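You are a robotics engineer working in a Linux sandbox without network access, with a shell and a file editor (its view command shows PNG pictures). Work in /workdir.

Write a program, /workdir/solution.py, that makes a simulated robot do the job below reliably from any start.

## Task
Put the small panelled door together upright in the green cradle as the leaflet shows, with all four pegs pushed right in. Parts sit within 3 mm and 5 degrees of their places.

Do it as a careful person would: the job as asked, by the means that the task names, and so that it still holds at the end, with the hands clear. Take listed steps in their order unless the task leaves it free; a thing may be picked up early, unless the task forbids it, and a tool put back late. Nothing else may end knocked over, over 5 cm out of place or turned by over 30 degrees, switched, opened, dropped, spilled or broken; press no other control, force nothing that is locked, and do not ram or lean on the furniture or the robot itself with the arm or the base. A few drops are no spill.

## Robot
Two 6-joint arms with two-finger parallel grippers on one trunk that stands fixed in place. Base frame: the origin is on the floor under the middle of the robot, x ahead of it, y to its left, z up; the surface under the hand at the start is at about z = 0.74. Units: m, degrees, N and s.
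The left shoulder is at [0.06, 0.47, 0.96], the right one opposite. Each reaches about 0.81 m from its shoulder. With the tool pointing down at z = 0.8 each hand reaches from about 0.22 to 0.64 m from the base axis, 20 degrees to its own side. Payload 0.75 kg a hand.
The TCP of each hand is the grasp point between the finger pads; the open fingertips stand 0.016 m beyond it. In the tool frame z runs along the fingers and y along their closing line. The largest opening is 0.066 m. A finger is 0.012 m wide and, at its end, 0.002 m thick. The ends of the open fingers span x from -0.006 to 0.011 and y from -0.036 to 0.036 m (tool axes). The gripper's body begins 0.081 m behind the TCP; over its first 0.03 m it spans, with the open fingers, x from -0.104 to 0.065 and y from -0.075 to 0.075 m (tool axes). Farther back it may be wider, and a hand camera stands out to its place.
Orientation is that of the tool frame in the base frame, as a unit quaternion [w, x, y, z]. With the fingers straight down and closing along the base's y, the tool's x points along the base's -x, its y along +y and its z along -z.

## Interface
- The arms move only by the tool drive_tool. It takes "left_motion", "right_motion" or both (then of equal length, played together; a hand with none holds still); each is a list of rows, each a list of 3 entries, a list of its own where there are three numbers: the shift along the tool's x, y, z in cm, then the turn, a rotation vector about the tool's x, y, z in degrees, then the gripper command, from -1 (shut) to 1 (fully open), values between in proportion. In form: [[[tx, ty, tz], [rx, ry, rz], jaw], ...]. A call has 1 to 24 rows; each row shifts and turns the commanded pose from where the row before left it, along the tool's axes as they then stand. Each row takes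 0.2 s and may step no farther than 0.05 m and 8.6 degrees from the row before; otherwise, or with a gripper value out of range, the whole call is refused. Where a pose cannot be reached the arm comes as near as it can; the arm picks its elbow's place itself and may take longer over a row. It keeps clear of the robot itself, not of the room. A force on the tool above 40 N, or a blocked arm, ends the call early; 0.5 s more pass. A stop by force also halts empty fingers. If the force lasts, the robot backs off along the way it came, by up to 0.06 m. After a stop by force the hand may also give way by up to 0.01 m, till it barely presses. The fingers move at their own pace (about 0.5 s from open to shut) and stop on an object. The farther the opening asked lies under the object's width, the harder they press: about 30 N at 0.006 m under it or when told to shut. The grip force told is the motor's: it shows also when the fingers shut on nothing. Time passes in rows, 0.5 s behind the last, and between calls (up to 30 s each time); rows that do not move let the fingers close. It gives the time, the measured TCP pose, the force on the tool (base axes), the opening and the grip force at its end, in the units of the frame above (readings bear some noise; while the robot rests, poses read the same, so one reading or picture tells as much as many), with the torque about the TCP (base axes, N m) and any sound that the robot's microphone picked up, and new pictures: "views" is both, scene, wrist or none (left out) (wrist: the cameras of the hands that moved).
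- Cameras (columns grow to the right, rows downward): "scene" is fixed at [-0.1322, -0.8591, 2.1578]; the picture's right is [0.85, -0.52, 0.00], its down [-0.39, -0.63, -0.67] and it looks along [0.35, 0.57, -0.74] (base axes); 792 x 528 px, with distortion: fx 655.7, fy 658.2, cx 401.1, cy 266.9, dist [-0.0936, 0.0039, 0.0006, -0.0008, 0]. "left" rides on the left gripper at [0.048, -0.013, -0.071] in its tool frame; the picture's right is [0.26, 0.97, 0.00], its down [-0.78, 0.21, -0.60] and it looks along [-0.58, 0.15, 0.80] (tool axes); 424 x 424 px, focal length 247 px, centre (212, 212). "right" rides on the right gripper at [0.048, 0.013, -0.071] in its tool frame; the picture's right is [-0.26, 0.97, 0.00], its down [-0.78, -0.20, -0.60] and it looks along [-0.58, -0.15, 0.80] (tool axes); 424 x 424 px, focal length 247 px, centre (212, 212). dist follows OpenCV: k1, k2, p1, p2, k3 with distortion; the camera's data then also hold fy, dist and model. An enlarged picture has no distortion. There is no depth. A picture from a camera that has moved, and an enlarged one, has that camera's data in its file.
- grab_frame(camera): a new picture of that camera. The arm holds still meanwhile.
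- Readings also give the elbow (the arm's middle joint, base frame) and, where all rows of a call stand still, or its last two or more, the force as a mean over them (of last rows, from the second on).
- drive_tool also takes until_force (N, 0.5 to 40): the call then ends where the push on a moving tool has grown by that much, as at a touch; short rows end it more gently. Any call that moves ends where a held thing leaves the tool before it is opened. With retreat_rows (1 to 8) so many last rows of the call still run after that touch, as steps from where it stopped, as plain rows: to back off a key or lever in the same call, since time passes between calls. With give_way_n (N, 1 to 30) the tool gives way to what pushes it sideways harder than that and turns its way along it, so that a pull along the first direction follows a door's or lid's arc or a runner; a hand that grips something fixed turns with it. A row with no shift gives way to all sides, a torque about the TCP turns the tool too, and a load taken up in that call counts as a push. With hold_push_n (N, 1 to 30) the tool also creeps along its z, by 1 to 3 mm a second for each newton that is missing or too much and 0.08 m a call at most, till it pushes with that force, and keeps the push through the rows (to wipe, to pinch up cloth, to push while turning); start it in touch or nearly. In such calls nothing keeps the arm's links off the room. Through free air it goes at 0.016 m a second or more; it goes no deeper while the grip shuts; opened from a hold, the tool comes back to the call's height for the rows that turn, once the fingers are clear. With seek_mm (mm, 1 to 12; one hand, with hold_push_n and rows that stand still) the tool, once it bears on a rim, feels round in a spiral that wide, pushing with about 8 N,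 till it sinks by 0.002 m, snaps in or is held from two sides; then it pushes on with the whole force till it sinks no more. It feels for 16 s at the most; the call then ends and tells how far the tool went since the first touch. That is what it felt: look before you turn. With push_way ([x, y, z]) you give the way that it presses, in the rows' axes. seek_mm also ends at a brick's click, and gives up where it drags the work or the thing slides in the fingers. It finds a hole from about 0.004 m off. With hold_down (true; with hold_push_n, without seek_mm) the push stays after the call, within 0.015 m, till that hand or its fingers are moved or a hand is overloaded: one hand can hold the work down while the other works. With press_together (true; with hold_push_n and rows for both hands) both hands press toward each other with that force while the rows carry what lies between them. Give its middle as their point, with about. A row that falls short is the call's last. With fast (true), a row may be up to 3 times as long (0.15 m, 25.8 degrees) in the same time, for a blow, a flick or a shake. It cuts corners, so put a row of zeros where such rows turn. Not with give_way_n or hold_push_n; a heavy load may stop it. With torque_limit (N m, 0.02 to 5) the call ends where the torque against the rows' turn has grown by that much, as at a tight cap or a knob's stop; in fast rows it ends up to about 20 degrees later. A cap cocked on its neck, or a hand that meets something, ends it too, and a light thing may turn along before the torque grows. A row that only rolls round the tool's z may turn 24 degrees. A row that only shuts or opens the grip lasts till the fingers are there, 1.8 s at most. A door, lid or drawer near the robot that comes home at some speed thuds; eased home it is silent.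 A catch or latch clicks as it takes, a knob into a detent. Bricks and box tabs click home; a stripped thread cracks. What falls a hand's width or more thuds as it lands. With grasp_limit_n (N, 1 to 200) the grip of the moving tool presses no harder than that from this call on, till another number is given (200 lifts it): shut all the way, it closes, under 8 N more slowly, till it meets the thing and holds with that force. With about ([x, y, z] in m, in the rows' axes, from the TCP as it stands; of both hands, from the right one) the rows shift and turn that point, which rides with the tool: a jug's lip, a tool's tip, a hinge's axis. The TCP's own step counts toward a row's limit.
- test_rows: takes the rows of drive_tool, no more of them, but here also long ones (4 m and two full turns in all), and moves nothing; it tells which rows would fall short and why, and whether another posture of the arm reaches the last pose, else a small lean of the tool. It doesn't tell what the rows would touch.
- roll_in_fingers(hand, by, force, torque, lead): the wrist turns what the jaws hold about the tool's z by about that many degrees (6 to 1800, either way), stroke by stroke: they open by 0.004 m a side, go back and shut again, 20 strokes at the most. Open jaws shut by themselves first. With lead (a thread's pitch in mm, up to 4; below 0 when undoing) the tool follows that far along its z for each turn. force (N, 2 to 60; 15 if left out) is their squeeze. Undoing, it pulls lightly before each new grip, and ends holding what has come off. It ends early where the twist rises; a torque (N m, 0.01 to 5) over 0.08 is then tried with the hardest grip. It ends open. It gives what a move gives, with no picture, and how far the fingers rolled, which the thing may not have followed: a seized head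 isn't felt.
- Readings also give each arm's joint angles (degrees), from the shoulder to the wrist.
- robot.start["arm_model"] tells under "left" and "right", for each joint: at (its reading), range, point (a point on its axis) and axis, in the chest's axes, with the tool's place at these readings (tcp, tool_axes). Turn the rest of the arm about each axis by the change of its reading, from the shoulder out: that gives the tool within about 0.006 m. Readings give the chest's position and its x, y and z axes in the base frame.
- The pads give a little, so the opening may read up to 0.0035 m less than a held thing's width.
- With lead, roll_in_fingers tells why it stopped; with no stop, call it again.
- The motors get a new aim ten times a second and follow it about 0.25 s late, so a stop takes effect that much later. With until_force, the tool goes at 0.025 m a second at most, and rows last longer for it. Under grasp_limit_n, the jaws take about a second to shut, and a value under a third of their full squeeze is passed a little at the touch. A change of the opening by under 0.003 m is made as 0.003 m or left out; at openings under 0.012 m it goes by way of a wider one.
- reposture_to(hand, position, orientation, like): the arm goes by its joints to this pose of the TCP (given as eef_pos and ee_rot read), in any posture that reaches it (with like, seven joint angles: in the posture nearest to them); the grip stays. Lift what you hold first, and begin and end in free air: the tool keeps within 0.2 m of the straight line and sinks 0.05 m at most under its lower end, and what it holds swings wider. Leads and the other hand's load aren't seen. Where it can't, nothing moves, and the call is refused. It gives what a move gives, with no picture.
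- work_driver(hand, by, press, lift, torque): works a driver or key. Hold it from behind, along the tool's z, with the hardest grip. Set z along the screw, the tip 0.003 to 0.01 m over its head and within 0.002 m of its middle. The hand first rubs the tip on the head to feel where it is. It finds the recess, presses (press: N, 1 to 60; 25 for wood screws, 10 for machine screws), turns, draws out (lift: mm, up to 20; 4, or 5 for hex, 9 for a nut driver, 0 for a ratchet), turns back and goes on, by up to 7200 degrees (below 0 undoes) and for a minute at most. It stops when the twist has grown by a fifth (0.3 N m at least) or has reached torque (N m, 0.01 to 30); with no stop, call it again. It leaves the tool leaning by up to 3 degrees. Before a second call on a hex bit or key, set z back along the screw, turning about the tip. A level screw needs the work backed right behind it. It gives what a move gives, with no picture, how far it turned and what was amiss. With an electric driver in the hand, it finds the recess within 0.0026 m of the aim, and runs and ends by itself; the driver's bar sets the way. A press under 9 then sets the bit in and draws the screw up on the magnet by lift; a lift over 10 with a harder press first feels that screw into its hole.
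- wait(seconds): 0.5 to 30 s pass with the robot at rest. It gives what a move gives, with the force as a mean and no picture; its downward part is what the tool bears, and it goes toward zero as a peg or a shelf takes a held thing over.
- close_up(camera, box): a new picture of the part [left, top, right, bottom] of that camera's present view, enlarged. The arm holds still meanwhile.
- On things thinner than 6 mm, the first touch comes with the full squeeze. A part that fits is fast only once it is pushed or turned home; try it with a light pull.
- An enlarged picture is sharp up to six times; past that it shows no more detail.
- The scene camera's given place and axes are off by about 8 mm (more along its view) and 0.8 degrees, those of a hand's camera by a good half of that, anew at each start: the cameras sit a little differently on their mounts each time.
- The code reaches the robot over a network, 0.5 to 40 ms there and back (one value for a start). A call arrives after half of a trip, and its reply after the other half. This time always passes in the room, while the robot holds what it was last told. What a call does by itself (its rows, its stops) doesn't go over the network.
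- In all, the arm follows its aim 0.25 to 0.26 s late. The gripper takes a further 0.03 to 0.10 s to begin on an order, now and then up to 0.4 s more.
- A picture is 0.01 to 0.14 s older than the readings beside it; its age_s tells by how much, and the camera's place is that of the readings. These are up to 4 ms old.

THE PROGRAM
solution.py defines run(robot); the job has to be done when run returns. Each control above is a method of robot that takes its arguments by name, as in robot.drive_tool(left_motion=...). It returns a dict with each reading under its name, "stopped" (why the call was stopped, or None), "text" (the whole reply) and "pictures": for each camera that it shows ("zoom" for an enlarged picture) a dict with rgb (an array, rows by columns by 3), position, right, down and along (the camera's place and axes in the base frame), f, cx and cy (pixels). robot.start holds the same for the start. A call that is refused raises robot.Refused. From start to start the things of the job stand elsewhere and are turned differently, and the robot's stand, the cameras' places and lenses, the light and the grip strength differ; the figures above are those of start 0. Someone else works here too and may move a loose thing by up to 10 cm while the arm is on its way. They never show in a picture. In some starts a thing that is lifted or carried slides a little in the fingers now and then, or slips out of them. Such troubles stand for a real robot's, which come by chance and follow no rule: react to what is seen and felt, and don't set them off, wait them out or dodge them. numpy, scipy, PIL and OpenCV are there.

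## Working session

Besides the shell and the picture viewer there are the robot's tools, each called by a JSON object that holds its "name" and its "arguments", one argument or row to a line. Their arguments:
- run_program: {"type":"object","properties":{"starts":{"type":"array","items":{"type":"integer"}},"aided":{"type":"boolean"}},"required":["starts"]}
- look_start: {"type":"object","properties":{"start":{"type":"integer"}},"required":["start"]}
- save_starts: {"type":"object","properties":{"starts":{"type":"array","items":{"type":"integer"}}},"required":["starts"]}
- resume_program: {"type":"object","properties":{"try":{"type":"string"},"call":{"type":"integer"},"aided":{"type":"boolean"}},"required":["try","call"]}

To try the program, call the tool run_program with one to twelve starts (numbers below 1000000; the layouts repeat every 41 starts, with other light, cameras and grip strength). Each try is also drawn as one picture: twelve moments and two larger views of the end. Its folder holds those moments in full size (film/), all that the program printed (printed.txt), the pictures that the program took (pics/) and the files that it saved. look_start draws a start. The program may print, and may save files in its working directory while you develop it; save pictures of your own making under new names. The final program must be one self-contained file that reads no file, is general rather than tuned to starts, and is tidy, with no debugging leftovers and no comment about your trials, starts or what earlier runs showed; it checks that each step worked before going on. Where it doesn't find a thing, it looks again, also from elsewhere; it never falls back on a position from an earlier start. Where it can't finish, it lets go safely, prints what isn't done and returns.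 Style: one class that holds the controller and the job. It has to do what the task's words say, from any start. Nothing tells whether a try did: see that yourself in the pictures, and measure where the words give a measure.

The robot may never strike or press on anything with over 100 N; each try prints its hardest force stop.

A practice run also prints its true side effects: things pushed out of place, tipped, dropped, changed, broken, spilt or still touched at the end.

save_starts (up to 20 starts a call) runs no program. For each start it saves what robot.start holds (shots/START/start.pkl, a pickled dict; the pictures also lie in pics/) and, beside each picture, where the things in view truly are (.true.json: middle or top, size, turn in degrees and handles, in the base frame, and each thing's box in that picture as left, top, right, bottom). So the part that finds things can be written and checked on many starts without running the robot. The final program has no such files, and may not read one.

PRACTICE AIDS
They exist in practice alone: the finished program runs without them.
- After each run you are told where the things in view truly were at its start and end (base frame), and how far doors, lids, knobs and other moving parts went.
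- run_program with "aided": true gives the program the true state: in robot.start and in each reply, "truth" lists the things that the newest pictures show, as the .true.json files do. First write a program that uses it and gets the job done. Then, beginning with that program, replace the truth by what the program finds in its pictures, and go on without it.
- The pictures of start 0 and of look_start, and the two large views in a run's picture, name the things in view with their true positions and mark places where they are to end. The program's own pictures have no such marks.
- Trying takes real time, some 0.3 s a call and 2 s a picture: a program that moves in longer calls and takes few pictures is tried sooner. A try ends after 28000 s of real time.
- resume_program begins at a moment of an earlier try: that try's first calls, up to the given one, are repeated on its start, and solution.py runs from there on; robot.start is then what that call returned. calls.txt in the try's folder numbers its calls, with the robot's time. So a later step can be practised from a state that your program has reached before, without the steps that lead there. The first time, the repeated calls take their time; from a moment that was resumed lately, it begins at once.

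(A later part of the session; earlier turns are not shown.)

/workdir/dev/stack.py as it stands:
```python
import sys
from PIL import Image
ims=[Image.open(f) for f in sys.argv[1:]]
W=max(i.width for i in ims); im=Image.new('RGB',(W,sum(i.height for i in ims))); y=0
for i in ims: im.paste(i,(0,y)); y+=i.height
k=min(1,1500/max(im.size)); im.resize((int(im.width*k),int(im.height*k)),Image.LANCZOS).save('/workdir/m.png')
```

{"name": "run_program", "arguments": {
  "starts": [3,4,6,7,11,12,13,14,15,16,17,18],
  "aided": true
}}

```text
start 3: the program ran to its end; ended at 470 s after 142 calls; force stops 0; side effects: none; picture: runs/027_start3/film.png
truly, at the start (base frame, m): wide bottom rail middle [0.42, 0.02, 0.781], turned -90.0 degrees; narrow top rail middle [0.355, 0.02, 0.777], turned -90.0 degrees; oak stile middle [0.56, 0.37, 0.864], turned -90.0 degrees; oak stile middle [0.56, 0.295, 0.864], turned -90.0 degrees; oak muntin middle [0.56, 0.225, 0.832], turned -90.0 degrees; walnut panel middle [0.49, -0.205, 0.833], turned -90.0 degrees; maple panel middle [0.49, -0.295, 0.833], turned -90.0 degrees; maple panel middle [0.57, -0.205, 0.833], turned -90.0 degrees; walnut panel middle [0.57, -0.295, 0.833], turned -90.0 degrees; walnut peg middle [0.43, 0.355, 0.775], turned -90.0 degrees; walnut peg middle [0.43, 0.305, 0.775], turned -90.0 degrees; walnut peg middle [0.43, 0.255, 0.775], turned -90.0 degrees; walnut peg middle [0.43, 0.205, 0.775], turned -90.0 degrees; door cradle middle [0.52, 0.02, 0.797], turned -90.0 degrees; panelled door kit board middle [0.47, 0.02, 0.767], turned -90.0 degrees
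truly, at the end (base frame, m): wide bottom rail middle [0.521, 0.017, 0.822], turned -90.0 degrees; narrow top rail middle [0.355, 0.02, 0.777], turned -90.0 degrees; oak stile middle [0.56, 0.37, 0.864], turned -90.0 degrees; oak stile middle [0.56, 0.295, 0.864], turned -90.0 degrees; oak muntin middle [0.56, 0.225, 0.832], turned -90.0 degrees; walnut panel middle [0.49, -0.205, 0.833], turned -90.0 degrees; maple panel middle [0.49, -0.295, 0.833], turned -90.0 degrees; maple panel middle [0.57, -0.205, 0.833], turned -90.0 degrees; walnut panel middle [0.57, -0.295, 0.833], turned -90.0 degrees; walnut peg middle [0.43, 0.355, 0.775], turned -90.0 degrees; walnut peg middle [0.43, 0.305, 0.775], turned -90.0 degrees; walnut peg middle [0.43, 0.255, 0.775], turned -90.0 degrees; walnut peg middle [0.43, 0.205, 0.775], turned -90.0 degrees; door cradle middle [0.521, 0.02, 0.797], turned -90.0 degrees; panelled door kit board middle [0.47, 0.02, 0.767], turned -90.0 degrees; panelled door leaflet middle [0.788, 0.031, 0.873], turned -96.0 degrees
bottom rail: the bottom rail did not settle in its place
bottom rail: no hand can get a grip on the bottom rail
bottom rail: no hand can get a grip on the bottom rail
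bottom rail: no hand can get a grip on the bottom rail
bottom rail: the bottom rail did not settle in its place

start 4: the program ran to its end; ended at 2570 s after 855 calls; force stops 0; side effects: none; picture: runs/027_start4/film.png
truly, at the start (base frame, m): wide bottom rail middle [0.42, 0.12, 0.781], turned -90.0 degrees; narrow top rail middle [0.355, 0.12, 0.777], turned -90.0 degrees; oak stile middle [0.56, 0.47, 0.864], turned -90.0 degrees; oak stile middle [0.56, 0.395, 0.864], turned -90.0 degrees; oak muntin middle [0.56, 0.325, 0.832], turned -90.0 degrees; walnut panel middle [0.49, -0.105, 0.833], turned -90.0 degrees; maple panel middle [0.49, -0.195, 0.833], turned -90.0 degrees; maple panel middle [0.57, -0.105, 0.833], turned -90.0 degrees; walnut panel middle [0.57, -0.195, 0.833], turned -90.0 degrees; walnut peg middle [0.43, 0.455, 0.775], turned -90.0 degrees; walnut peg middle [0.43, 0.405, 0.775], turned -90.0 degrees; walnut peg middle [0.43, 0.355, 0.775], turned -90.0 degrees; walnut peg middle [0.43, 0.305, 0.775], turned -90.0 degrees; panelled door kit board middle [0.47, 0.12, 0.767], turned -90.0 degrees; door cradle middle [0.52, 0.12, 0.797], turned -90.0 degrees
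truly, at the end (base frame, m): wide bottom rail middle [0.52, 0.119, 0.817], turned -90.0 degrees; narrow top rail middle [0.52, 0.119, 0.987], turned 90.0 degrees; oak stile middle [0.52, 0.012, 0.9], turned 89.0 degrees; oak stile middle [0.521, 0.226, 0.9], turned -90.0 degrees; oak muntin middle [0.52, 0.117, 0.904], turned -91.0 degrees; walnut panel middle [0.52, 0.044, 0.904], turned 89.0 degrees; maple panel middle [0.52, 0.089, 0.904], turned 89.0 degrees; maple panel middle [0.52, 0.147, 0.904], turned 89.0 degrees; walnut panel middle [0.52, 0.194, 0.904], turned -91.0 degrees; walnut peg middle [0.514, 0.227, 0.987], turned 88.0 degrees; walnut peg middle [0.466, 0.011, 0.775], turned 22.0 degrees; walnut peg middle [0.513, 0.227, 0.817], turned -86.0 degrees; walnut peg middle [0.512, 0.012, 0.817], turned 107.0 degrees; door cradle middle [0.52, 0.12, 0.797], turned -90.0 degrees; panelled door kit board middle [0.47, 0.12, 0.767], turned -90.0 degrees; panelled door leaflet middle [0.796, 0.06, 0.873], turned -97.0 degrees
right stile: the stile slid in the fingers
left dark panel: no hand can get a grip on the panel
left dark panel: no hand can get a grip on the panel

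start 6: the simulator could not run this start; take another

start 7: the program ran to its end; ended at 2351 s after 796 calls; force stops 0; side effects: none; picture: runs/027_start7/film.png
truly, at the start (base frame, m): wide bottom rail middle [0.42, 0.02, 0.781], turned -90.0 degrees; narrow top rail middle [0.355, 0.02, 0.777], turned -90.0 degrees; oak stile middle [0.56, 0.37, 0.864], turned -90.0 degrees; oak stile middle [0.56, 0.295, 0.864], turned -90.0 degrees; oak muntin middle [0.56, 0.225, 0.832], turned -90.0 degrees; walnut panel middle [0.49, -0.205, 0.833], turned -90.0 degrees; maple panel middle [0.49, -0.295, 0.833], turned -90.0 degrees; maple panel middle [0.57, -0.205, 0.833], turned -90.0 degrees; walnut panel middle [0.57, -0.295, 0.833], turned -90.0 degrees; walnut peg middle [0.43, 0.355, 0.775], turned -90.0 degrees; walnut peg middle [0.43, 0.305, 0.775], turned -90.0 degrees; walnut peg middle [0.43, 0.255, 0.775], turned -90.0 degrees; walnut peg middle [0.43, 0.205, 0.775], turned -90.0 degrees; door cradle middle [0.52, 0.02, 0.797], turned -90.0 degrees; panelled door kit board middle [0.47, 0.02, 0.767], turned -90.0 degrees
truly, at the end (base frame, m): wide bottom rail middle [0.521, 0.02, 0.817], turned -90.0 degrees; narrow top rail middle [0.521, 0.02, 0.987], turned -90.0 degrees; oak stile middle [0.521, -0.088, 0.9], turned 90.0 degrees; oak stile middle [0.521, 0.127, 0.9], turned -90.0 degrees; oak muntin middle [0.521, 0.019, 0.904], turned -90.0 degrees; walnut panel middle [0.521, -0.055, 0.904], turned -90.0 degrees; maple panel middle [0.521, -0.01, 0.904], turned -90.0 degrees; maple panel middle [0.521, 0.048, 0.904], turned -90.0 degrees; walnut panel middle [0.521, 0.095, 0.904], turned -90.0 degrees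; walnut peg middle [0.514, 0.127, 0.987], turned 86.0 degrees; walnut peg middle [0.513, -0.087, 0.987], turned -73.0 degrees; walnut peg middle [0.513, 0.127, 0.817], turned -72.0 degrees; walnut peg middle [0.512, -0.087, 0.817], turned 91.0 degrees; oak drawer pull middle [0.405, -0.69, 0.754], turned 87.0 degrees
bottom rail: the bottom rail did not settle in its place
The door is together and pegged.

start 11: the program ran to its end; ended at 2290 s after 735 calls; force stops 0; side effects: none; picture: runs/027_start11/film.png
truly, at the start (base frame, m): wide bottom rail middle [0.47, 0.07, 0.781], turned -90.0 degrees; narrow top rail middle [0.405, 0.07, 0.777], turned -90.0 degrees; oak stile middle [0.61, 0.42, 0.864], turned -90.0 degrees; oak stile middle [0.61, 0.345, 0.864], turned -90.0 degrees; oak muntin middle [0.61, 0.275, 0.832], turned -90.0 degrees; walnut panel middle [0.54, -0.155, 0.833], turned -90.0 degrees; maple panel middle [0.54, -0.245, 0.833], turned -90.0 degrees; maple panel middle [0.62, -0.155, 0.833], turned -90.0 degrees; walnut panel middle [0.62, -0.245, 0.833], turned -90.0 degrees; walnut peg middle [0.48, 0.405, 0.775], turned -90.0 degrees; walnut peg middle [0.48, 0.355, 0.775], turned -90.0 degrees; walnut peg middle [0.48, 0.305, 0.775], turned -90.0 degrees; walnut peg middle [0.48, 0.255, 0.775], turned -90.0 degrees; panelled door kit board middle [0.52, 0.07, 0.767], turned -90.0 degrees; door cradle middle [0.57, 0.07, 0.797], turned -90.0 degrees
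truly, at the end (base frame, m): wide bottom rail middle [0.571, 0.07, 0.817], turned -90.0 degrees; narrow top rail middle [0.571, 0.07, 0.987], turned -90.0 degrees; oak stile middle [0.571, -0.038, 0.9], turned 90.0 degrees; oak stile middle [0.571, 0.176, 0.9], turned -90.0 degrees; oak muntin middle [0.571, 0.068, 0.904], turned -90.0 degrees; walnut panel middle [0.571, -0.006, 0.904], turned -90.0 degrees; maple panel middle [0.571, 0.039, 0.904], turned 90.0 degrees; maple panel middle [0.571, 0.098, 0.904], turned 90.0 degrees; walnut panel middle [0.571, 0.145, 0.904], turned -90.0 degrees; walnut peg middle [0.563, 0.176, 0.987], turned 90.0 degrees; walnut peg middle [0.564, -0.038, 0.987], turned 85.0 degrees; walnut peg middle [0.563, 0.177, 0.817], turned -85.0 degrees; walnut peg middle [0.563, -0.038, 0.817], turned 91.0 degrees; oak drawer pull middle [0.455, -0.64, 0.754], turned 87.0 degrees
right stile: the stile is not in its place
right stile: the stile slid in the fingers
right light panel: the fingers missed the panel
The door is together and pegged.

start 12: the simulator could not run this start; take another

start 13: the program ran to its end; ended at 2465 s after 806 calls; force stops 0; side effects: none; picture: runs/027_start13/film.png
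truly, at the start (base frame, m): wide bottom rail middle [0.42, 0.02, 0.781], turned -90.0 degrees; narrow top rail middle [0.355, 0.02, 0.777], turned -90.0 degrees; oak stile middle [0.56, 0.37, 0.864], turned -90.0 degrees; oak stile middle [0.56, 0.295, 0.864], turned -90.0 degrees; oak muntin middle [0.56, 0.225, 0.832], turned -90.0 degrees; walnut panel middle [0.49, -0.205, 0.833], turned -90.0 degrees; maple panel middle [0.49, -0.295, 0.833], turned -90.0 degrees; maple panel middle [0.57, -0.205, 0.833], turned -90.0 degrees; walnut panel middle [0.57, -0.295, 0.833], turned -90.0 degrees; walnut peg middle [0.43, 0.355, 0.775], turned -90.0 degrees; walnut peg middle [0.43, 0.305, 0.775], turned -90.0 degrees; walnut peg middle [0.43, 0.255, 0.775], turned -90.0 degrees; walnut peg middle [0.43, 0.205, 0.775], turned -90.0 degrees; panelled door kit board middle [0.47, 0.02, 0.767], turned -90.0 degrees; door cradle middle [0.52, 0.02, 0.797], turned -90.0 degrees
truly, at the end (base frame, m): wide bottom rail middle [0.521, 0.018, 0.817], turned -90.0 degrees; narrow top rail middle [0.521, 0.018, 0.987], turned -90.0 degrees; oak stile middle [0.521, -0.089, 0.9], turned 90.0 degrees; oak stile middle [0.521, 0.125, 0.9], turned -90.0 degrees; oak muntin middle [0.521, 0.019, 0.904], turned -90.0 degrees; walnut panel middle [0.521, -0.057, 0.904], turned -90.0 degrees; maple panel middle [0.521, -0.01, 0.904], turned -90.0 degrees; maple panel middle [0.521, 0.048, 0.904], turned -90.0 degrees; walnut panel middle [0.521, 0.093, 0.904], turned -90.0 degrees; walnut peg middle [0.514, 0.125, 0.987], turned -85.0 degrees; walnut peg middle [0.514, -0.089, 0.987], turned -72.0 degrees; walnut peg middle [0.513, 0.125, 0.817], turned -83.0 degrees; walnut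 peg middle [0.513, -0.089, 0.817], turned 91.0 degrees; oak drawer pull middle [0.405, -0.69, 0.754], turned 87.0 degrees
right stile: the stile is not in its place
left lower peg: the peg sticks in its joint
left upper peg: the peg slid in the fingers
left upper peg: the peg lies badly for fitting
left upper peg: the fingers missed the peg
left upper peg: the peg slid in the fingers
The door is together and pegged.

start 14: the program ran to its end; ended at 2231 s after 697 calls; force stops 0; side effects: none; picture: runs/027_start14/film.png
truly, at the start (base frame, m): wide bottom rail middle [0.37, 0.02, 0.781], turned -90.0 degrees; narrow top rail middle [0.305, 0.02, 0.777], turned -90.0 degrees; oak stile middle [0.51, 0.37, 0.864], turned -90.0 degrees; oak stile middle [0.51, 0.295, 0.864], turned -90.0 degrees; oak muntin middle [0.51, 0.225, 0.832], turned -90.0 degrees; walnut panel middle [0.44, -0.205, 0.833], turned -90.0 degrees; maple panel middle [0.44, -0.295, 0.833], turned -90.0 degrees; maple panel middle [0.52, -0.205, 0.833], turned -90.0 degrees; walnut panel middle [0.52, -0.295, 0.833], turned -90.0 degrees; walnut peg middle [0.38, 0.355, 0.775], turned -90.0 degrees; walnut peg middle [0.38, 0.305, 0.775], turned -90.0 degrees; walnut peg middle [0.38, 0.255, 0.775], turned -90.0 degrees; walnut peg middle [0.38, 0.205, 0.775], turned -90.0 degrees; door cradle middle [0.47, 0.02, 0.797], turned -90.0 degrees; panelled door kit board middle [0.42, 0.02, 0.767], turned -90.0 degrees; panelled door leaflet middle [0.721, 0.023, 0.873], turned -86.0 degrees
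truly, at the end (base frame, m): wide bottom rail middle [0.471, 0.02, 0.817], turned -90.0 degrees; narrow top rail middle [0.471, 0.019, 0.987], turned -90.0 degrees; oak stile middle [0.471, -0.087, 0.9], turned 90.0 degrees; oak stile middle [0.471, 0.127, 0.9], turned -90.0 degrees; oak muntin middle [0.471, 0.018, 0.904], turned -90.0 degrees; walnut panel middle [0.471, -0.056, 0.904], turned -90.0 degrees; maple panel middle [0.471, -0.01, 0.904], turned -90.0 degrees; maple panel middle [0.471, 0.049, 0.904], turned -90.0 degrees; walnut panel middle [0.471, 0.095, 0.904], turned -90.0 degrees; walnut peg middle [0.38, 0.355, 0.775], turned -90.0 degrees; walnut peg middle [0.403, 0.082, 0.767], turned 70.0 degrees; walnut peg middle [0.464, 0.127, 0.817], turned -108.0 degrees; walnut peg middle [0.463, -0.087, 0.817], turned 91.0 degrees; panelled door kit board middle [0.42, 0.02, 0.767], turned -90.0 degrees; door cradle middle [0.471, 0.02, 0.797], turned -90.0 degrees; panelled door leaflet middle [0.721, 0.023, 0.873], turned -86.0 degrees
right upper peg: the peg slid in the fingers
right upper peg: the peg lies badly for fitting
right upper peg: the peg is not in its place
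right upper peg: the fingers missed the peg
right upper peg: the fingers missed the peg

start 15: the program ran to its end; ended at 172 s after 50 calls; force stops 0; side effects: none; picture: runs/027_start15/film.png
truly, at the start (base frame, m): wide bottom rail middle [0.37, 0.02, 0.781], turned -90.0 degrees; narrow top rail middle [0.305, 0.02, 0.777], turned -90.0 degrees; oak stile middle [0.51, 0.37, 0.864], turned -90.0 degrees; oak stile middle [0.51, 0.295, 0.864], turned -90.0 degrees; oak muntin middle [0.51, 0.225, 0.832], turned -90.0 degrees; walnut panel middle [0.44, -0.205, 0.833], turned -90.0 degrees; maple panel middle [0.44, -0.295, 0.833], turned -90.0 degrees; maple panel middle [0.52, -0.205, 0.833], turned -90.0 degrees; walnut panel middle [0.52, -0.295, 0.833], turned -90.0 degrees; walnut peg middle [0.38, 0.355, 0.775], turned -90.0 degrees; walnut peg middle [0.38, 0.305, 0.775], turned -90.0 degrees; walnut peg middle [0.38, 0.255, 0.775], turned -90.0 degrees; walnut peg middle [0.38, 0.205, 0.775], turned -90.0 degrees; door cradle middle [0.47, 0.02, 0.797], turned -90.0 degrees; panelled door kit board middle [0.42, 0.02, 0.767], turned -90.0 degrees; panelled door leaflet middle [0.725, 0.095, 0.873], turned -86.0 degrees
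truly, at the end (base frame, m): wide bottom rail middle [0.37, 0.02, 0.781], turned -90.0 degrees; narrow top rail middle [0.305, 0.02, 0.777], turned -90.0 degrees; oak muntin middle [0.51, 0.225, 0.832], turned -90.0 degrees; walnut panel middle [0.44, -0.205, 0.833], turned -90.0 degrees; maple panel middle [0.44, -0.295, 0.833], turned -90.0 degrees; maple panel middle [0.52, -0.205, 0.833], turned -90.0 degrees; walnut panel middle [0.52, -0.295, 0.833], turned -90.0 degrees; oak drawer pull middle [0.355, -0.69, 0.754], turned 87.0 degrees
Nothing is done: a panel is not in view.

start 16: the program ran to its end; ended at 164 s after 47 calls; force stops 0; side effects: none; picture: runs/027_start16/film.png
truly, at the start (base frame, m): wide bottom rail middle [0.42, 0.02, 0.781], turned -90.0 degrees; narrow top rail middle [0.355, 0.02, 0.777], turned -90.0 degrees; oak stile middle [0.56, 0.37, 0.864], turned -90.0 degrees; oak stile middle [0.56, 0.295, 0.864], turned -90.0 degrees; oak muntin middle [0.56, 0.225, 0.832], turned -90.0 degrees; walnut panel middle [0.49, -0.205, 0.833], turned -90.0 degrees; maple panel middle [0.49, -0.295, 0.833], turned -90.0 degrees; maple panel middle [0.57, -0.205, 0.833], turned -90.0 degrees; walnut panel middle [0.57, -0.295, 0.833], turned -90.0 degrees; walnut peg middle [0.43, 0.355, 0.775], turned -90.0 degrees; walnut peg middle [0.43, 0.305, 0.775], turned -90.0 degrees; walnut peg middle [0.43, 0.255, 0.775], turned -90.0 degrees; walnut peg middle [0.43, 0.205, 0.775], turned -90.0 degrees; door cradle middle [0.52, 0.02, 0.797], turned -90.0 degrees; panelled door kit board middle [0.47, 0.02, 0.767], turned -90.0 degrees
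truly, at the end (base frame, m): wide bottom rail middle [0.42, 0.02, 0.781], turned -90.0 degrees; narrow top rail middle [0.355, 0.02, 0.777], turned -90.0 degrees; oak stile middle [0.56, 0.37, 0.864], turned -90.0 degrees; oak stile middle [0.56, 0.295, 0.864], turned -90.0 degrees; oak muntin middle [0.56, 0.225, 0.832], turned -90.0 degrees; walnut panel middle [0.49, -0.205, 0.833], turned -90.0 degrees; maple panel middle [0.49, -0.295, 0.833], turned -90.0 degrees; maple panel middle [0.57, -0.205, 0.833], turned -90.0 degrees; walnut panel middle [0.57, -0.295, 0.833], turned -90.0 degrees; walnut peg middle [0.43, 0.355, 0.775], turned -90.0 degrees; walnut peg middle [0.43, 0.305, 0.775], turned -90.0 degrees; walnut peg middle [0.43, 0.255, 0.775], turned -90.0 degrees; walnut peg middle [0.43, 0.205, 0.775], turned -90.0 degrees; oak drawer pull middle [0.405, -0.69, 0.754], turned 87.0 degrees
Nothing is done: a panel is not in view.

start 17: the program ran to its end; ended at 2452 s after 793 calls; force stops 0; side effects: none; picture: runs/027_start17/film.png
truly, at the start (base frame, m): wide bottom rail middle [0.47, 0.07, 0.781], turned -90.0 degrees; narrow top rail middle [0.405, 0.07, 0.777], turned -90.0 degrees; oak stile middle [0.61, 0.42, 0.864], turned -90.0 degrees; oak stile middle [0.61, 0.345, 0.864], turned -90.0 degrees; oak muntin middle [0.61, 0.275, 0.832], turned -90.0 degrees; walnut panel middle [0.54, -0.155, 0.833], turned -90.0 degrees; maple panel middle [0.54, -0.245, 0.833], turned -90.0 degrees; maple panel middle [0.62, -0.155, 0.833], turned -90.0 degrees; walnut panel middle [0.62, -0.245, 0.833], turned -90.0 degrees; walnut peg middle [0.48, 0.405, 0.775], turned -90.0 degrees; walnut peg middle [0.48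, 0.355, 0.775], turned -90.0 degrees; walnut peg middle [0.48, 0.305, 0.775], turned -90.0 degrees; walnut peg middle [0.48, 0.255, 0.775], turned -90.0 degrees; panelled door kit board middle [0.52, 0.07, 0.767], turned -90.0 degrees; door cradle middle [0.57, 0.07, 0.797], turned -90.0 degrees
truly, at the end (base frame, m): wide bottom rail middle [0.571, 0.07, 0.817], turned -90.0 degrees; narrow top rail middle [0.571, 0.071, 0.988], turned -90.0 degrees; oak stile middle [0.57, -0.037, 0.901], turned 90.0 degrees; oak stile middle [0.571, 0.178, 0.9], turned -90.0 degrees; oak muntin middle [0.571, 0.069, 0.904], turned -90.0 degrees; walnut panel middle [0.571, -0.005, 0.904], turned -90.0 degrees; maple panel middle [0.571, 0.04, 0.904], turned 90.0 degrees; maple panel middle [0.571, 0.098, 0.904], turned 90.0 degrees; walnut panel middle [0.571, 0.146, 0.904], turned -90.0 degrees; walnut peg middle [0.48, 0.405, 0.775], turned -90.0 degrees; walnut peg middle [0.511, 0.011, 0.766], turned -4.0 degrees; walnut peg middle [0.564, 0.178, 0.817], turned -74.0 degrees; walnut peg middle [0.563, -0.037, 0.817], turned -87.0 degrees; panelled door kit board middle [0.52, 0.07, 0.767], turned -90.0 degrees; door cradle middle [0.571, 0.07, 0.797], turned -90.0 degrees; panelled door leaflet middle [0.842, 0.165, 0.873], turned -85.0 degrees
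right lower peg: the peg slid in the fingers
right lower peg: the peg lies badly for fitting
right upper peg: the peg slid in the fingers
right upper peg: the peg lies badly for fitting
right upper peg: the fingers missed the peg
right upper peg: the fingers missed the peg
right upper peg: the fingers missed the peg

start 18: the program ran to its end; ended at 184 s after 51 calls; force stops 0; side effects: none; picture: runs/027_start18/film.png
truly, at the start (base frame, m): wide bottom rail middle [0.42, 0.02, 0.781], turned -90.0 degrees; narrow top rail middle [0.355, 0.02, 0.777], turned -90.0 degrees; oak stile middle [0.56, 0.37, 0.864], turned -90.0 degrees; oak stile middle [0.56, 0.295, 0.864], turned -90.0 degrees; oak muntin middle [0.56, 0.225, 0.832], turned -90.0 degrees; walnut panel middle [0.49, -0.205, 0.833], turned -90.0 degrees; maple panel middle [0.49, -0.295, 0.833], turned -90.0 degrees; maple panel middle [0.57, -0.205, 0.833], turned -90.0 degrees; walnut panel middle [0.57, -0.295, 0.833], turned -90.0 degrees; walnut peg middle [0.43, 0.355, 0.775], turned -90.0 degrees; walnut peg middle [0.43, 0.305, 0.775], turned -90.0 degrees; walnut peg middle [0.43, 0.255, 0.775], turned -90.0 degrees; walnut peg middle [0.43, 0.205, 0.775], turned -90.0 degrees; door cradle middle [0.52, 0.02, 0.797], turned -90.0 degrees; panelled door kit board middle [0.47, 0.02, 0.767], turned -90.0 degrees
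truly, at the end (base frame, m): wide bottom rail middle [0.42, 0.02, 0.781], turned -90.0 degrees; narrow top rail middle [0.355, 0.02, 0.777], turned -90.0 degrees; oak stile middle [0.56, 0.37, 0.864], turned -90.0 degrees; oak stile middle [0.56, 0.295, 0.864], turned -90.0 degrees; oak muntin middle [0.56, 0.225, 0.832], turned -90.0 degrees; walnut panel middle [0.49, -0.205, 0.833], turned -90.0 degrees; maple panel middle [0.49, -0.295, 0.833], turned -90.0 degrees; maple panel middle [0.57, -0.205, 0.833], turned -90.0 degrees; walnut panel middle [0.57, -0.295, 0.833], turned -90.0 degrees; walnut peg middle [0.43, 0.355, 0.775], turned -90.0 degrees; walnut peg middle [0.43, 0.305, 0.775], turned -90.0 degrees; walnut peg middle [0.43, 0.255, 0.775], turned -90.0 degrees; walnut peg middle [0.43, 0.205, 0.775], turned -90.0 degrees; oak drawer pull middle [0.405, -0.69, 0.754], turned 87.0 degrees
Nothing is done: a panel is not in view.
```

```bash
cd /workdir/dev; ls ../runs | grep 027; ls ../runs/027_start6 ../runs/027_start12 | head; du -sh ../runs/027_start4; python3 scan.py ../runs/027_start{3,4,7,11} | cut -c1-190
```

```text
027_start11
027_start12
027_start13
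027_start14
027_start15
027_start16
027_start17
027_start18
027_start3
027_start4
027_start6
027_start7
../runs/027_start12:
L0007.jpg
L0009.jpg
L0011.jpg
L0013.jpg
L0015.jpg
L0018.jpg
L0021.jpg
L0025.jpg
L0027.jpg
173M	../runs/027_start4
== ../runs/027_start3
    [84 t=246 r=1968] look right True q=0.80 n=3 dt=5. | focus 0.75 [-1.15 -0.13  7.31 -0.04 12.48  0.11] sd [0.21 0.
    [84 t=246 r=1969] SETBACK bottom rail 0 the bottom rail did not settle in its place | offset [-1.38  0.14  7.31 -0.04 12.48  0.08]
    [89 t=268 r=1995] SETBACK bottom rail 1 no hand can get a grip on the bottom rail | offset [-1.61 -0.16  7.45 -0.05 12.17 -0.02]
    [93 t=287 r=2013] SETBACK bottom rail 2 no hand can get a grip on the bottom rail | offset [-1.6  -0.16  7.45 -0.05 12.14 -0.03]
    [97 t=298 r=2037] SETBACK bottom rail 3 no hand can get a grip on the bottom rail | offset [-1.6  -0.16  7.46 -0.04 12.14 -0.03]
    [139 t=456 r=2224] look right True q=0.87 n=3 dt=5 | focus 0.85 [ 0.01 -3.07  4.42 -2.04  0.05  0.09] sd [0.14 0.
    [139 t=456 r=2224] SETBACK bottom rail 4 the bottom rail did not settle in its place | offset [-0.07 -2.98  4.42 -2.04  0.05  0.08]
    [139 t=456 r=2224] STEP 0 False offset [-0.07 -2.98  4.42 -2.04  0.05  0.08] bottom rail true [ 1. -3. 63.] yaw -90.0 tilt 90 est-true [-0.08 -0.4  -0.58] rot [-2.04  0.05 -0.01]
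  step 0 t=456 False aahpssl ['[-0.08 -0.4  -0.58]']
== ../runs/027_start4
  step 0 t=267 True a ['[ 0.   -0.18 -0.04]']
    cam? [106 t=366 r=2059] look right True q=0.69 n=3 dt=6.2 cam [-0.21  0.46  0.09  0.04  0.01  0.13] weak {'stile4': 0.5}
    [123 t=432 r=2118] look left True q=0.84 n=2 dt=2. | focus 0.69 [-1.67  0.37  2.27 -1.37  3.53 -1.01] sd [0.14 0.
    [124 t=444 r=2126] SETBACK right stile 0 the stile slid in the fingers | offset [28.99  0.6  58.28  0.61 -1.04  0.1 ]
  step 1 t=503 True hppppl ['[ 0.67 -0.27 -0.03]']
    cam? [152 t=528 r=2243] look left True q=0.65 n=3 dt=4.8 cam [-0.92 -0.1   1.27 -0.04 -0.02  0.2 ] weak {'stile4': 0.44, 'muntin6': 0.46, 'panel7': 0.42, '
    [167 t=588 r=2289] look right True q=0.88 n=1 dt=2 | focus 0.86 [ 0.44  3.04 -0.2   0.6  -0.08  0.43] sd [0.16 0.
  step 2 t=635 True hpppl ['[ 0.68  0.84 -0.11]']
    cam? [195 t=678 r=2385] look left True q=0.67 n=3 dt=3.7 cam [-0.31 -0.22 -0.01  0.05 -0.    0.11] weak {}
  step 3 t=769 True hppl ['[-0.37 -1.46 -0.2 ]']
    [264 t=907 r=2617] look right True q=0.89 n=1 dt=2 | focus 0.75 [-0.77 -0.2   0.51  0.01 -6.02 -1.  ] sd [0.41 0.
  step 4 t=907 True hppl ['[-0.94 -0.2   0.15]']
  step 5 t=1044 True hpl ['[ 0.53  0.2  -0.54]']
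  step 6 t=1286 True hpS ['[-0.28 -0.8  -0.55]']
    [387 t=1332 r=3038] SLIDE panel 26.0
    [387 t=1332 r=3038] look right True q=0.94 n=2 dt= | focus 0.98 [-0.09 -0.85 25.32 -0.38 -0.13 -0.71] sd [0.19 0.
    [403 t=1391 r=3087] look left True q=0.87 n=3 dt=3 | focus 0.89 [  1.97  -0.51 -25.72  -0.56   0.02   0.59] sd [0
  step 7 t=1545 True hpS ['[ 0.95  0.38 -0.58]']
    cam? [548 t=1821 r=3548] look left True q=0.68 n=1 dt=0.3 cam [-0.06  0.1  -0.41 -0.17 -0.12 -0.02] weak {'panel8': 0.48, 'panel10': 0.3}
  step 8 t=1834 True hphphphpaa ['[ 0.76 -0.22 -0.57]']
  step 9 t=2088 True hphpaaaa ['[ 0.93  0.64 -0.59]']
    [648 t=2093 r=3870] REPAIR muntin [ 0.39 -2.43  0.15  0.1   0.04  0.81]
  step 5 t=2104 True  ['[ 0.5   0.25 -0.32]']
  step 10 t=2318 True hphphphpll ['[ 0.41 -0.96 -0.64]']
    [786 t=2407 r=4208] look right True q=0.84 n=2 dt= | focus 0.72 [-2.78 -0.14  0.32  0.01 -4.64  0.93] sd [0.41 0.
  step 11 t=2407 True hppl ['[-0.03 -0.06  0.37]']
    [816 t=2482 r=4276] look right False q=0.31 n=3 dt=1.1 cam [-14.61   2.45   4.89   0.76   1.73  -0.52] weak {}
    [820 t=2491 r=4286] look right True q=0.86 n=1 dt= | focus 0.75 [-0.86 -0.08  0.12 -0.01 -4.57 -0.21] sd [0.45 0.
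  step 12 t=2491 True hppl ['[-0.46 -0.43  0.15]']
    [838 t=2534 r=4319] look left True q=0.81 n=1 dt=0 | focus 0.75 [ 0.18 -0.28  0.42 -0.03 -6.01  0.38] sd [0.29 0.
    [843 t=2549 r=4331] look left True q=0.79 n=2 dt=1 | focus 0.7 [-0.32 -0.    0.31  0.   -4.44  1.27] sd [0.3  0.4
    [843 t=2549 r=4331] REPAIR left dark panel [ 0.19 -2.39 -0.03  0.14  0.17  0.12]
    [848 t=2558 r=4340] SETBACK left dark panel 0 no hand can get a grip on the panel | offset [ 0.16 -2.5  -0.03  0.15  0.17  0.12]
    [852 t=2564 r=4346] SETBACK left dark panel 1 no hand can get a grip on the panel | offset [ 0.15 -2.53 -0.02  0.16  0.17  0.12]
    [852 t=2564 r=4346] STEP 7 False offset [ 0.15 -2.53 -0.02  0.16  0.17  0.12] panel true [  0.  74. 145.] yaw -91.0 tilt 90 est-true [ 0.79 -2.02 -0.57] rot [ 0.16  0.17 -0.05]
  step 7 t=2564 False  ['[ 0.79 -2.02 -0.57]']
== ../runs/027_start7
    [59 t=176 r=1846] slow route 113.0s right 20 2
    [103 t=323 r=2078] look right True q=0.89 n=3 dt=5 | focus 0.87 [-1.01 -0.3   7.63  0.04  9.65  0.03] sd [0.14 0.
    [103 t=323 r=2078] SETBACK bottom rail 0 the bottom rail did not settle in its place | offset [-0.94 -0.23  7.63  0.01  9.65  0.05]
  step 0 t=421 True aaaahpl ['[-0.54 -0.04 -0.01]']
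  step 1 t=603 True hpppl ['[-0.37 -0.15 -0.03]']
  step 2 t=737 True hppppl ['[ 0.08  0.75 -0.12]']
  step 3 t=858 True hppl ['[-0.57 -1.16 -0.21]']
    [305 t=981 r=2754] look right True q=0.85 n=1 dt=1 | focus 0.84 [ 0.1   0.25  0.01 -0.07 -5.74  0.14] sd [0.45 0.
  step 4 t=981 True hpppl ['[-0.63  0.44 -0.03]']
  step 5 t=1102 True hpl ['[-0.15  0.6  -0.55]']
  step 6 t=1251 True hpS ['[ 0.14 -0.67 -0.58]']
  step 7 t=1484 True hpS ['[ 0.8   0.72 -0.57]']
  step 8 t=1690 True hphphphpa ['[ 0.11 -0.6  -0.55]']
  step 9 t=1874 True hphphpaa ['[ 0.08  0.77 -0.55]']
  step 10 t=2100 True hphphpphpl ['[ 0.06  0.08 -0.96]']
    [698 t=2107 r=4014] REPAIR left lower peg [ 0.04 -1.16  1.99  4.26 -2.49 -0.  ]
  step 4 t=2122 True  ['[-1.22 -0.29 -0.24]']
    [737 t=2207 r=4106] look right True q=0.85 n=1 dt= | focus 0.81 [-2.48  0.45  0.09  0.02 -6.27  0.29] sd [0.37 0.
  step 11 t=2207 True hppl ['[-0.05 -0.41  0.1 ]']
    [772 t=2293 r=4180] look right True q=0.85 n=2 dt= | focus 0.73 [-2.27 -0.76 -0.11 -0.05 -4.52 -0.76] sd [0.35 0.
  step 12 t=2293 True hppl ['[-0.31 -0.42  0.07]']
    [778 t=2305 r=4189] look left True q=0.80 n=1 dt=0 | focus 0.74 [ 0.34  0.07 -0.12 -0.29 -0.73  3.89] sd [0.27 0.
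    [785 t=2321 r=4202] look left True q=0.86 n=1 dt=0 | focus 0.73 [-0.51  0.03 -0.01 -0.07 -4.61  2.36] sd [0.33 0.
    [789 t=2329 r=4209] look right True q=0.88 n=1 dt= | focus 0.78 [-0.71 -0.07  0.38  0.05 -5.59 -2.05] sd [0.28 0.
== ../runs/027_start11
  step 0 t=249 True a ['[ 0.05 -0.65 -0.01]']
    [104 t=349 r=2036] look right True q=0.70 n=3 dt=5 | focus 0.31 [ 1.1   1.44 -2.74  3.6  -0.17  1.14] sd [0.66 0.
    [104 t=349 r=2036] SETBACK right stile 0 the stile is not in its place | offset [107.65 -95.32  27.88  15.82   4.28  91.47]
    [128 t=465 r=2145] look left True q=0.96 n=1 dt=2. | focus 0.94 [-0.63  0.2   4.57 -0.31  2.31 -0.18] sd [0.15 0.
    [128 t=465 r=2146] SETBACK right stile 1 the stile slid in the fingers | offset [28.62  1.66 63.18  0.22 -2.32 -0.31]
  step 1 t=526 True hpppl ['[ 0.23 -0.54 -0.06]']
  step 2 t=631 True hpppl ['[ 0.05 -0.46 -0.11]']
    [223 t=775 r=2477] look right True q=0.81 n=1 dt=1 | focus 0.73 [-0.63 -0.96  0.05 -0.01 -3.88 -1.55] sd [0.45 0.
  step 3 t=775 True hppl ['[-1.02 -0.45  0.  ]']
  step 4 t=891 True hppl ['[-0.03  0.16 -0.57]']
  step 5 t=1033 True hpl ['[ 0.46  0.72 -0.52]']
  step 6 t=1170 True hpS ['[ 0.47  0.42 -0.58]']
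  step 7 t=1368 True hpS ['[ 0.11  0.01 -0.55]']
    [415 t=1403 r=3083] SLIDE panel 26.0
    [415 t=1403 r=3083] look right True q=0.94 n=2 dt= | focus 0.95 [-0.25  0.43 24.8  -0.    0.51 -0.05] sd [0.47 0.
    [433 t=1464 r=3139] look left True q=0.74 n=2 dt=3 | focus 0.75 [ -0.7    9.93   0.95 -14.1    0.03  -2.54] sd [1
    [439 t=1491 r=3156] SETBACK right light panel 0 the fingers missed the panel | offset [-110.38 -111.31   15.54  -25.46   17.2    90.67]
    [444 t=1508 r=3180] SLIDE panel -12.75
    [444 t=1508 r=3181] look left True q=0.85 n=2 dt=2 | focus 0.95 [  5.47   0.89 -28.01  14.12  -0.43   2.62] sd [0
    [460 t=1565 r=3232] look right True q=0.92 n=1 dt= | focus 0.99 [ 3.05 -0.47  0.55 -0.42 -1.4   0.55] sd [0.69 2.
  step 8 t=1663 True hpphpphpa ['[ 0.39 -0.07 -0.55]']
  step 9 t=1869 True hphpa ['[ 0.11 -0.32 -0.55]']
    [579 t=1886 r=3577] look left True q=0.96 n=3 dt=3 | focus 0.95 [-6.21 -0.23 -0.18  0.16 -0.07 -3.93] sd [0.18 0.
  step 10 t=2030 True hphphpl ['[ 0.18 -0.21  0.07]']
    [676 t=2136 r=3876] look right True q=0.84 n=1 dt= | focus 0.74 [-2.42 -0.07 -0.31 -0.   -3.62 -1.69] sd [0.39 0.
  step 11 t=2136 True hppl ['[-0.58  0.15 -0.3 ]']
    [711 t=2228 r=3958] look right True q=0.86 n=2 dt= | focus 0.73 [-2.65 -0.5  -0.03  0.02 -5.    2.56] sd [0.36 0.
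  step 12 t=2228 True hppl ['[0.51 0.74 0.03]']
    [722 t=2253 r=3978] look right True q=0.82 n=1 dt= | focus 0.71 [-0.43 -0.52 -0.28 -0.02 -3.85 -0.66] sd [0.28 0.
    [730 t=2272 r=3994] look right True q=0.88 n=1 dt= | focus 0.74 [-0.25 -0.26  0.1   0.1  -6.14 -3.21] sd [0.27 0.
```

```bash
cd /workdir/dev; python3 scan.py ../runs/027_start{13,14,17} | cut -c1-190
```

```text
== ../runs/027_start13
  step 0 t=296 True aaaa ['[-0.34 -0.64  0.01]']
    cam? [118 t=367 r=2081] look right True q=0.62 n=3 dt=4.6 cam [ 0.   -0.01 -0.01  0.03  0.03  0.08] weak {'stile4': 0.34, 'peg13': 0.53}
    [118 t=367 r=2081] look right True q=0.62 n=3 dt=4 | focus 0.34 [-1.07  0.67 -3.32  4.49  0.02 -0.4 ] sd [0.62 0.
    [118 t=367 r=2081] SETBACK right stile 0 the stile is not in its place | offset [  96.69 -132.18   71.82   -2.26  -12.32  102.12]
  step 1 t=500 True hpppl ['[ 0.11  0.36 -0.08]']
  step 2 t=607 True hpppl ['[ 0.52 -0.67 -0.07]']
    [233 t=766 r=2521] look right True q=0.79 n=3 dt=5 | focus 0.68 [-0.49 -0.1  -0.58  0.03  2.78  5.74] sd [0.44 0.
  step 3 t=766 True hppl ['[-0.79  0.29 -0.54]']
    [241 t=801 r=2549] look left True q=0.85 n=3 dt=4. | focus 0.79 [-0.84 -0.87 -4.24  2.21 -3.87 -0.31] sd [0.72 0.
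    [255 t=850 r=2588] look right True q=0.83 n=1 dt=2 | focus 0.97 [-3.98  0.95  0.16  0.    2.69  1.6 ] sd [0.83 1.
    [280 t=926 r=2690] SETBACK left lower peg 0 the peg sticks in its joint | offset [-0.36  0.28  1.37  0.55 -0.01 -0.11]
    [286 t=940 r=2709] look left True q=0.80 n=3 dt=5. | focus 0.78 [-2.75  0.74  1.   -0.28 -8.44 -0.34] sd [0.45 0.
    cam? [291 t=962 r=2732] look left True q=0.63 n=3 dt=4.6 cam [ 0.09  0.24 -0.05  0.03  0.01 -0.04] weak {'bottom rail2': 0.36, 'stile5': 0.45}
  step 4 t=1024 True hppllll ['[-0.7  -0.47 -0.13]']
  step 5 t=1158 True hpl ['[ 0.41  0.09 -0.5 ]']
    [358 t=1190 r=2968] look right True q=0.71 n=3 dt= | focus 0.96 [ 3.36 -0.54 -0.35  0.54 -1.45  0.28] sd [1.77 0.
  step 6 t=1318 True hpS ['[-0.45 -0.01 -0.55]']
  step 7 t=1570 True hpS ['[ 0.59 -0.01 -0.55]']
    cam? [516 t=1706 r=3488] look right True q=0.65 n=1 dt=0.6 cam [0.29 0.27 0.41 0.01 0.07 0.03] weak {'stile4': 0.54, 'muntin6': 0.44}
  step 8 t=1732 True hphpa ['[-0.55 -0.37 -0.55]']
    [536 t=1758 r=3549] SLIDE panel 1.75
    cam? [570 t=1856 r=3657] look right True q=0.66 n=1 dt=0.4 cam [ 0.24 -0.23 -0.16 -0.04  0.04  0.03] weak {}
  step 9 t=1899 True hphpaa ['[ 0.49 -0.19 -0.56]']
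    [648 t=2046 r=3895] look left True q=0.89 n=3 dt=4 | focus 0.92 [ 0.48  1.04  4.2   0.27 -0.67  0.03] sd [0.28 0.
    cam? [650 t=2046 r=3912] look right True q=0.65 n=3 dt=2.7 cam [-1.77  5.4   2.53  1.54  0.53  0.03] weak {'board0': 0.5}
    [661 t=2082 r=3949] look left True q=0.82 n=3 dt=3 | focus 0.76 [ 0.67 -2.92 -3.85 -0.98  0.12 -1.07] sd [0.32 0.
    cam? [663 t=2082 r=3959] look right True q=0.62 n=2 dt=1.2 cam [ 0.08  0.08  0.34 -0.04 -0.04 -0.01] weak {'top rail3': 0.37, 'stile5': 0.35, 'muntin6': 0.
  step 10 t=2098 True hphphpl ['[-0.21 -1.08 -0.67]']
    [701 t=2187 r=4055] look right True q=0.83 n=2 dt= | focus 0.66 [-2.54  0.34  0.03 -0.02 -4.52 -1.51] sd [0.47 0.
  step 11 t=2187 True hppl ['[-0.32  0.05  0.05]']
    [708 t=2206 r=4071] look left True q=0.84 n=3 dt=1 | focus 0.73 [ 1.59 -0.49 -5.    0.16  2.73  0.28] sd [0.3  0.
    [722 t=2248 r=4104] look right True q=0.77 n=2 dt= | focus 1.0 [-5.95  1.63  0.74 -0.   -0.37  0.87] sd [0.79 1.0
    [722 t=2248 r=4105] SETBACK left upper peg 0 the peg slid in the fingers | offset [ 0.89  1.81 41.51  1.14 -0.44  0.38]
    [727 t=2272 r=4121] SETBACK left upper peg 1 the peg lies badly for fitting | offset [-216.85 -126.21  118.04  -46.06    5.23  -83.22]
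    cam? [731 t=2277 r=4129] look left True q=0.85 n=2 dt=2.1 cam [ 1.93 -3.17  0.48 -0.81  0.25 -0.51] weak {}
    [731 t=2277 r=4129] look left True q=0.85 n=2 dt=2 | focus 0.76 [ 2.78 11.03 -3.01 -5.03  3.92 -8.77] sd [0.65 0.
    [735 t=2289 r=4138] look left True q=0.80 n=3 dt=1 | focus 0.71 [-4.38  4.35  2.54  1.11 -0.99  1.32] sd [0.23 0.
    [743 t=2313 r=4150] SETBACK left upper peg 2 the fingers missed the peg | offset [-217.4  -110.81  119.65  -34.7    35.2     4.62]
    [747 t=2318 r=4156] look left True q=0.87 n=1 dt=1 | focus 0.84 [ 3.46 -2.17 -3.28 -3.92 -2.78 -2.3 ] sd [0.26 0.
    [752 t=2334 r=4167] look left True q=0.85 n=2 dt=1 | focus 0.78 [ 1.58 -1.01 -2.22  1.55 -0.96  4.52] sd [0.34 0.
    [763 t=2365 r=4189] look right True q=0.83 n=1 dt= | focus 0.93 [  0.13  -0.15   3.54  -0.1  -16.29  -0.28] sd [0
    [765 t=2375 r=4196] SETBACK left upper peg 3 the peg slid in the fingers | offset [ 0.29  0.78 36.5   0.12  0.03 -0.06]
    [784 t=2410 r=4241] look right True q=0.82 n=2 dt= | focus 0.75 [-2.16 -0.33 -0.36 -0.06 -4.23 -1.4 ] sd [0.42 0.
  step 12 t=2410 True hppl ['[ 0.42  0.19 -0.25]']
    [793 t=2431 r=4258] look right True q=0.76 n=1 dt= | focus 0.74 [-1.3   0.09  0.71 -0.01 -4.   -0.51] sd [0.28 0.
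    [797 t=2439 r=4268] look left True q=0.76 n=2 dt=2 | focus 0.79 [-0.23 -0.03  0.16 -0.02 -4.72  3.33] sd [0.31 0.
    [801 t=2449 r=4276] look right True q=0.81 n=1 dt= | focus 0.74 [-0.33 -0.07  0.99 -0.   -4.35  0.06] sd [0.31 0.
== ../runs/027_start14
  step 0 t=302 True aaa ['[ 0.58 -0.39  0.01]']
  step 1 t=501 True hppppl ['[ 0.44  0.22 -0.06]']
  step 2 t=622 True hpppl ['[ 0.19 -0.25 -0.07]']
  step 3 t=757 True hppl ['[ 0.02  0.13 -1.19]']
    [253 t=845 r=2555] look right True q=0.90 n=1 dt=1 | focus 0.93 [-1.11 -3.14  1.92 -0.11  0.47  0.82] sd [0.43 0.
    [268 t=882 r=2601] look right True q=0.87 n=2 dt=3 | focus 0.71 [-0.04  0.42 -0.19 -0.04 -4.84 -1.32] sd [0.55 0.
  step 4 t=882 True hppl ['[-0.73  0.15 -0.25]']
  step 5 t=1007 True hpl ['[ 0.43  0.27 -0.48]']
  step 6 t=1151 True hpS ['[-0.05 -0.57 -0.55]']
  step 7 t=1392 True hpS ['[ 0.16  0.39 -0.55]']
  step 8 t=1561 True hphpa ['[ 0.34  0.42 -0.55]']
  step 9 t=1719 True hphpa ['[ 0.62  0.   -0.55]']
  step 10 t=1905 True hphpphpl ['[ 0.74 -0.17  0.1 ]']
    [612 t=1925 r=3723] look left True q=0.86 n=2 dt=1 | focus 0.79 [ 1.58 -0.18 -4.19  0.89  3.51 -0.3 ] sd [0.93 0.
    [622 t=1960 r=3752] look right True q=0.82 n=1 dt= | focus 0.87 [-4.76  0.94  0.83 -0.02  0.75 -2.39] sd [0.53 0.
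    [622 t=1960 r=3753] SETBACK right upper peg 0 the peg slid in the fingers | offset [ 1.99  1.01 41.06 -2.7   0.69 -0.04]
    [627 t=1991 r=3779] SETBACK right upper peg 1 the peg lies badly for fitting | offset [-213.42  107.15   90.92  -29.03   50.54  -49.6 ]
    [631 t=1996 r=3788] look left True q=0.82 n=2 dt=2 | focus 0.65 [-8.28  6.49 -8.2   2.05 -3.75 -1.45] sd [0.36 0.
    [638 t=2021 r=3813] SETBACK right upper peg 2 the peg is not in its place | offset [-222.97  112.66   98.94    3.     52.3     9.49]
    [645 t=2049 r=3837] look right False q=0.48 n=3 dt=2.3 cam [ 0.49 -0.44 -0.46  0.01  0.05  0.01] weak {'peg12': 0.49}
    [645 t=2049 r=3837] FIND peg peg true [-70.  57.   8.] yaw 71.0 tilt 90 est-true [-34.54 -51.36  -2.58] rot [ -4.53 -37.3    8.88]
    [661 t=2126 r=3907] look left True q=0.85 n=1 dt=1 | focus 0.9 [-0.49  1.29  0.68  3.12 -4.41 -3.92] sd [0.25 0.3
    [665 t=2138 r=3916] FOUND peg true [-70.  57.   8.] yaw 71.0 tilt 90 est-true [ 0.55  0.07 -1.12] rot [44.61 80.28 13.78] [-84.46  62.59   7.32]
    [679 t=2186 r=3944] SETBACK right upper peg 3 the fingers missed the peg | offset [-221.85  163.71   64.62  158.73  -21.5     2.01]
    [694 t=2228 r=3975] SETBACK right upper peg 4 the fingers missed the peg | offset [-221.46  164.71   64.01  156.91  -23.58    2.77]
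    [694 t=2228 r=3975] STEP 11 False offset [-221.46  164.71   64.01  156.91  -23.58    2.77] peg true [-67.  62.   8.] yaw 70.0 tilt 90 est-true [-2.34 -4.24 -0.94] rot [119.47 -41.69 123.
  step 11 t=2228 False  ['[-2.34 -4.24 -0.94]']
== ../runs/027_start17
  step 0 t=340 True aaaa ['[-0.24 -1.06  0.03]']
  step 1 t=518 True hppppl ['[ 1.42 -1.58 -1.18]']
  step 2 t=629 True hpppl ['[ 0.25 -0.15 -0.08]']
    [198 t=652 r=2369] look left True q=0.86 n=2 dt=2. | focus 0.79 [-0.76 -1.26 -5.72  2.71 -1.06  0.1 ] sd [0.27 0.
    [217 t=719 r=2423] look right True q=0.88 n=1 dt=2 | focus 0.97 [-6.09  1.2   1.73  0.01  3.03 -1.22] sd [0.8  1.
    [217 t=719 r=2424] SETBACK right lower peg 0 the peg slid in the fingers | offset [ 3.26 -0.82 42.72 -0.82  3.07 -0.09]
    [225 t=757 r=2452] SETBACK right lower peg 1 the peg lies badly for fitting | offset [ -48.38   63.84  121.3  -105.39  -23.96  -26.59]
    [230 t=767 r=2464] look left True q=0.85 n=1 dt=2. | focus 0.79 [  0.71  -1.2   -2.67   3.54   0.88 -11.41] sd [0
  step 3 t=864 True hppl ['[ 0.01  0.45 -0.77]']
    [299 t=967 r=2666] look right True q=0.91 n=1 dt=1 | focus 0.74 [-0.13  0.26 -0.02 -0.08 -5.73 -0.67] sd [0.39 0.
  step 4 t=967 True hppl ['[-0.62 -0.85 -0.06]']
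  step 5 t=1086 True hpl ['[ 0.13  0.76 -0.55]']
  step 6 t=1230 True hppS ['[-0.28 -0.08 -0.55]']
  step 7 t=1441 True hpS ['[ 0.21 -0.87 -0.55]']
  step 8 t=1668 True hphpa ['[ 0.12 -1.05 -0.55]']
  step 9 t=1866 True hphpa ['[ 0.46 -0.01 -0.55]']
  step 10 t=2061 True hphphpphppl ['[-0.02 -0.49 -1.24]']
    [676 t=2087 r=3828] look left True q=0.89 n=2 dt=1 | focus 0.77 [ 0.67 -0.27 -3.37  1.41  4.78 -0.17] sd [0.88 0.
    [691 t=2131 r=3859] look right True q=0.85 n=1 dt= | focus 0.97 [-3.51 -0.56  1.29 -0.08 -0.12 -6.79] sd [0.36 0.
    [691 t=2131 r=3859] SETBACK right upper peg 0 the peg slid in the fingers | offset [ 2.05  0.57 39.52 -6.47 -0.1   0.39]
    [695 t=2149 r=3870] SETBACK right upper peg 1 the peg lies badly for fitting | offset [-216.69   71.21  103.79   24.08   33.86   15.49]
    cam? [700 t=2159 r=3883] look left True q=0.62 n=3 dt=2.8 cam [-0.11  0.06 -0.19  0.02 -0.05 -0.04] weak {'peg12': 0.27}
    [700 t=2159 r=3883] look left True q=0.62 n=3 dt=2 | focus 0.27 [-7.94  2.05 -6.17 -1.94 -1.94 -3.94] sd [1.07 0.
    [704 t=2174 r=3895] look right False q=0.46 n=3 dt=1.9 cam [-0.01 -0.69 -0.14  0.06 -0.03  0.03] weak {'peg12': 0.27}
    [704 t=2174 r=3895] FIND peg peg true [-61. -66.   7.] yaw 20.0 tilt 81 est-true [-56.77  33.69  -1.28] rot [  2.36 -55.77  25.64]
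    [720 t=2237 r=3951] look right True q=0.80 n=2 dt= | focus 0.8 [  0.78   0.87   0.86  -7.67 -13.48  -1.75] sd [0.
    [724 t=2252 r=3960] FOUND peg true [-61. -66.   7.] yaw 20.0 tilt 81 est-true [ 0.3  -0.18 -1.05] rot [77.44 26.82 -0.88] [-65.75 -51.16   3.71]
    [733 t=2277 r=3975] SETBACK right upper peg 2 the fingers missed the peg | offset [-222.31   40.19   54.52  105.95   24.02   -5.35]
    [738 t=2286 r=3985] SLIDE peg -2.0
    [738 t=2286 r=3985] look right True q=0.70 n=4 dt= | focus 0.29 [-2.74 11.41  2.4   2.07  1.25  4.75] sd [0.36 0.
    [741 t=2293 r=3992] SLIDE peg -1.75
    cam? [741 t=2293 r=3993] look left True q=0.63 n=4 dt=2.5 cam [-0.17 -0.33 -0.12 -0.07  0.1   0.03] weak {'peg12': 0.38}
    [741 t=2293 r=3993] FIND peg peg true [-58. -53.   7.] yaw -17.0 tilt 90 est-true [-6.53  0.11  0.39] rot [ 84.95 -36.78  74.46]
    [758 t=2362 r=4046] look left True q=0.90 n=1 dt=1 | focus 0.87 [ 2.58 -0.2   2.44  4.64  6.56  2.8 ] sd [0.22 0.
    [761 t=2369 r=4053] FOUND peg true [-58. -53.   7.] yaw -17.0 tilt 90 est-true [-0.41 -0.59 -0.72] rot [  61.83   96.03 -107.82] [-53.91 -38.24   6.53]
    [776 t=2415 r=4079] SETBACK right upper peg 3 the fingers missed the peg | offset [-221.7    53.36   52.54   73.66   -3.35    3.18]
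    [783 t=2427 r=4094] look left True q=0.93 n=3 dt=1 | focus 0.92 [ -1.87   0.35  -1.65 -11.59   1.33  10.66] sd [0
    [790 t=2449 r=4106] SETBACK right upper peg 4 the fingers missed the peg | offset [-222.09   52.61   56.06   87.25    3.21    9.22]
    [790 t=2449 r=4106] STEP 11 False offset [-222.09   52.61   56.06   87.25    3.21    9.22] peg true [-59. -59.   7.] yaw -4.0 tilt 90 est-true [-3.18  4.43 -0.88] rot [ 59.83 -67.38  73.
  step 11 t=2449 False  ['[-3.18  4.43 -0.88]']
```

```bash
cd /workdir/runs; python3 ../dev/stack.py 027_start13/L0118.jpg 027_start17/L0198.jpg
```

```text
(no output)
```

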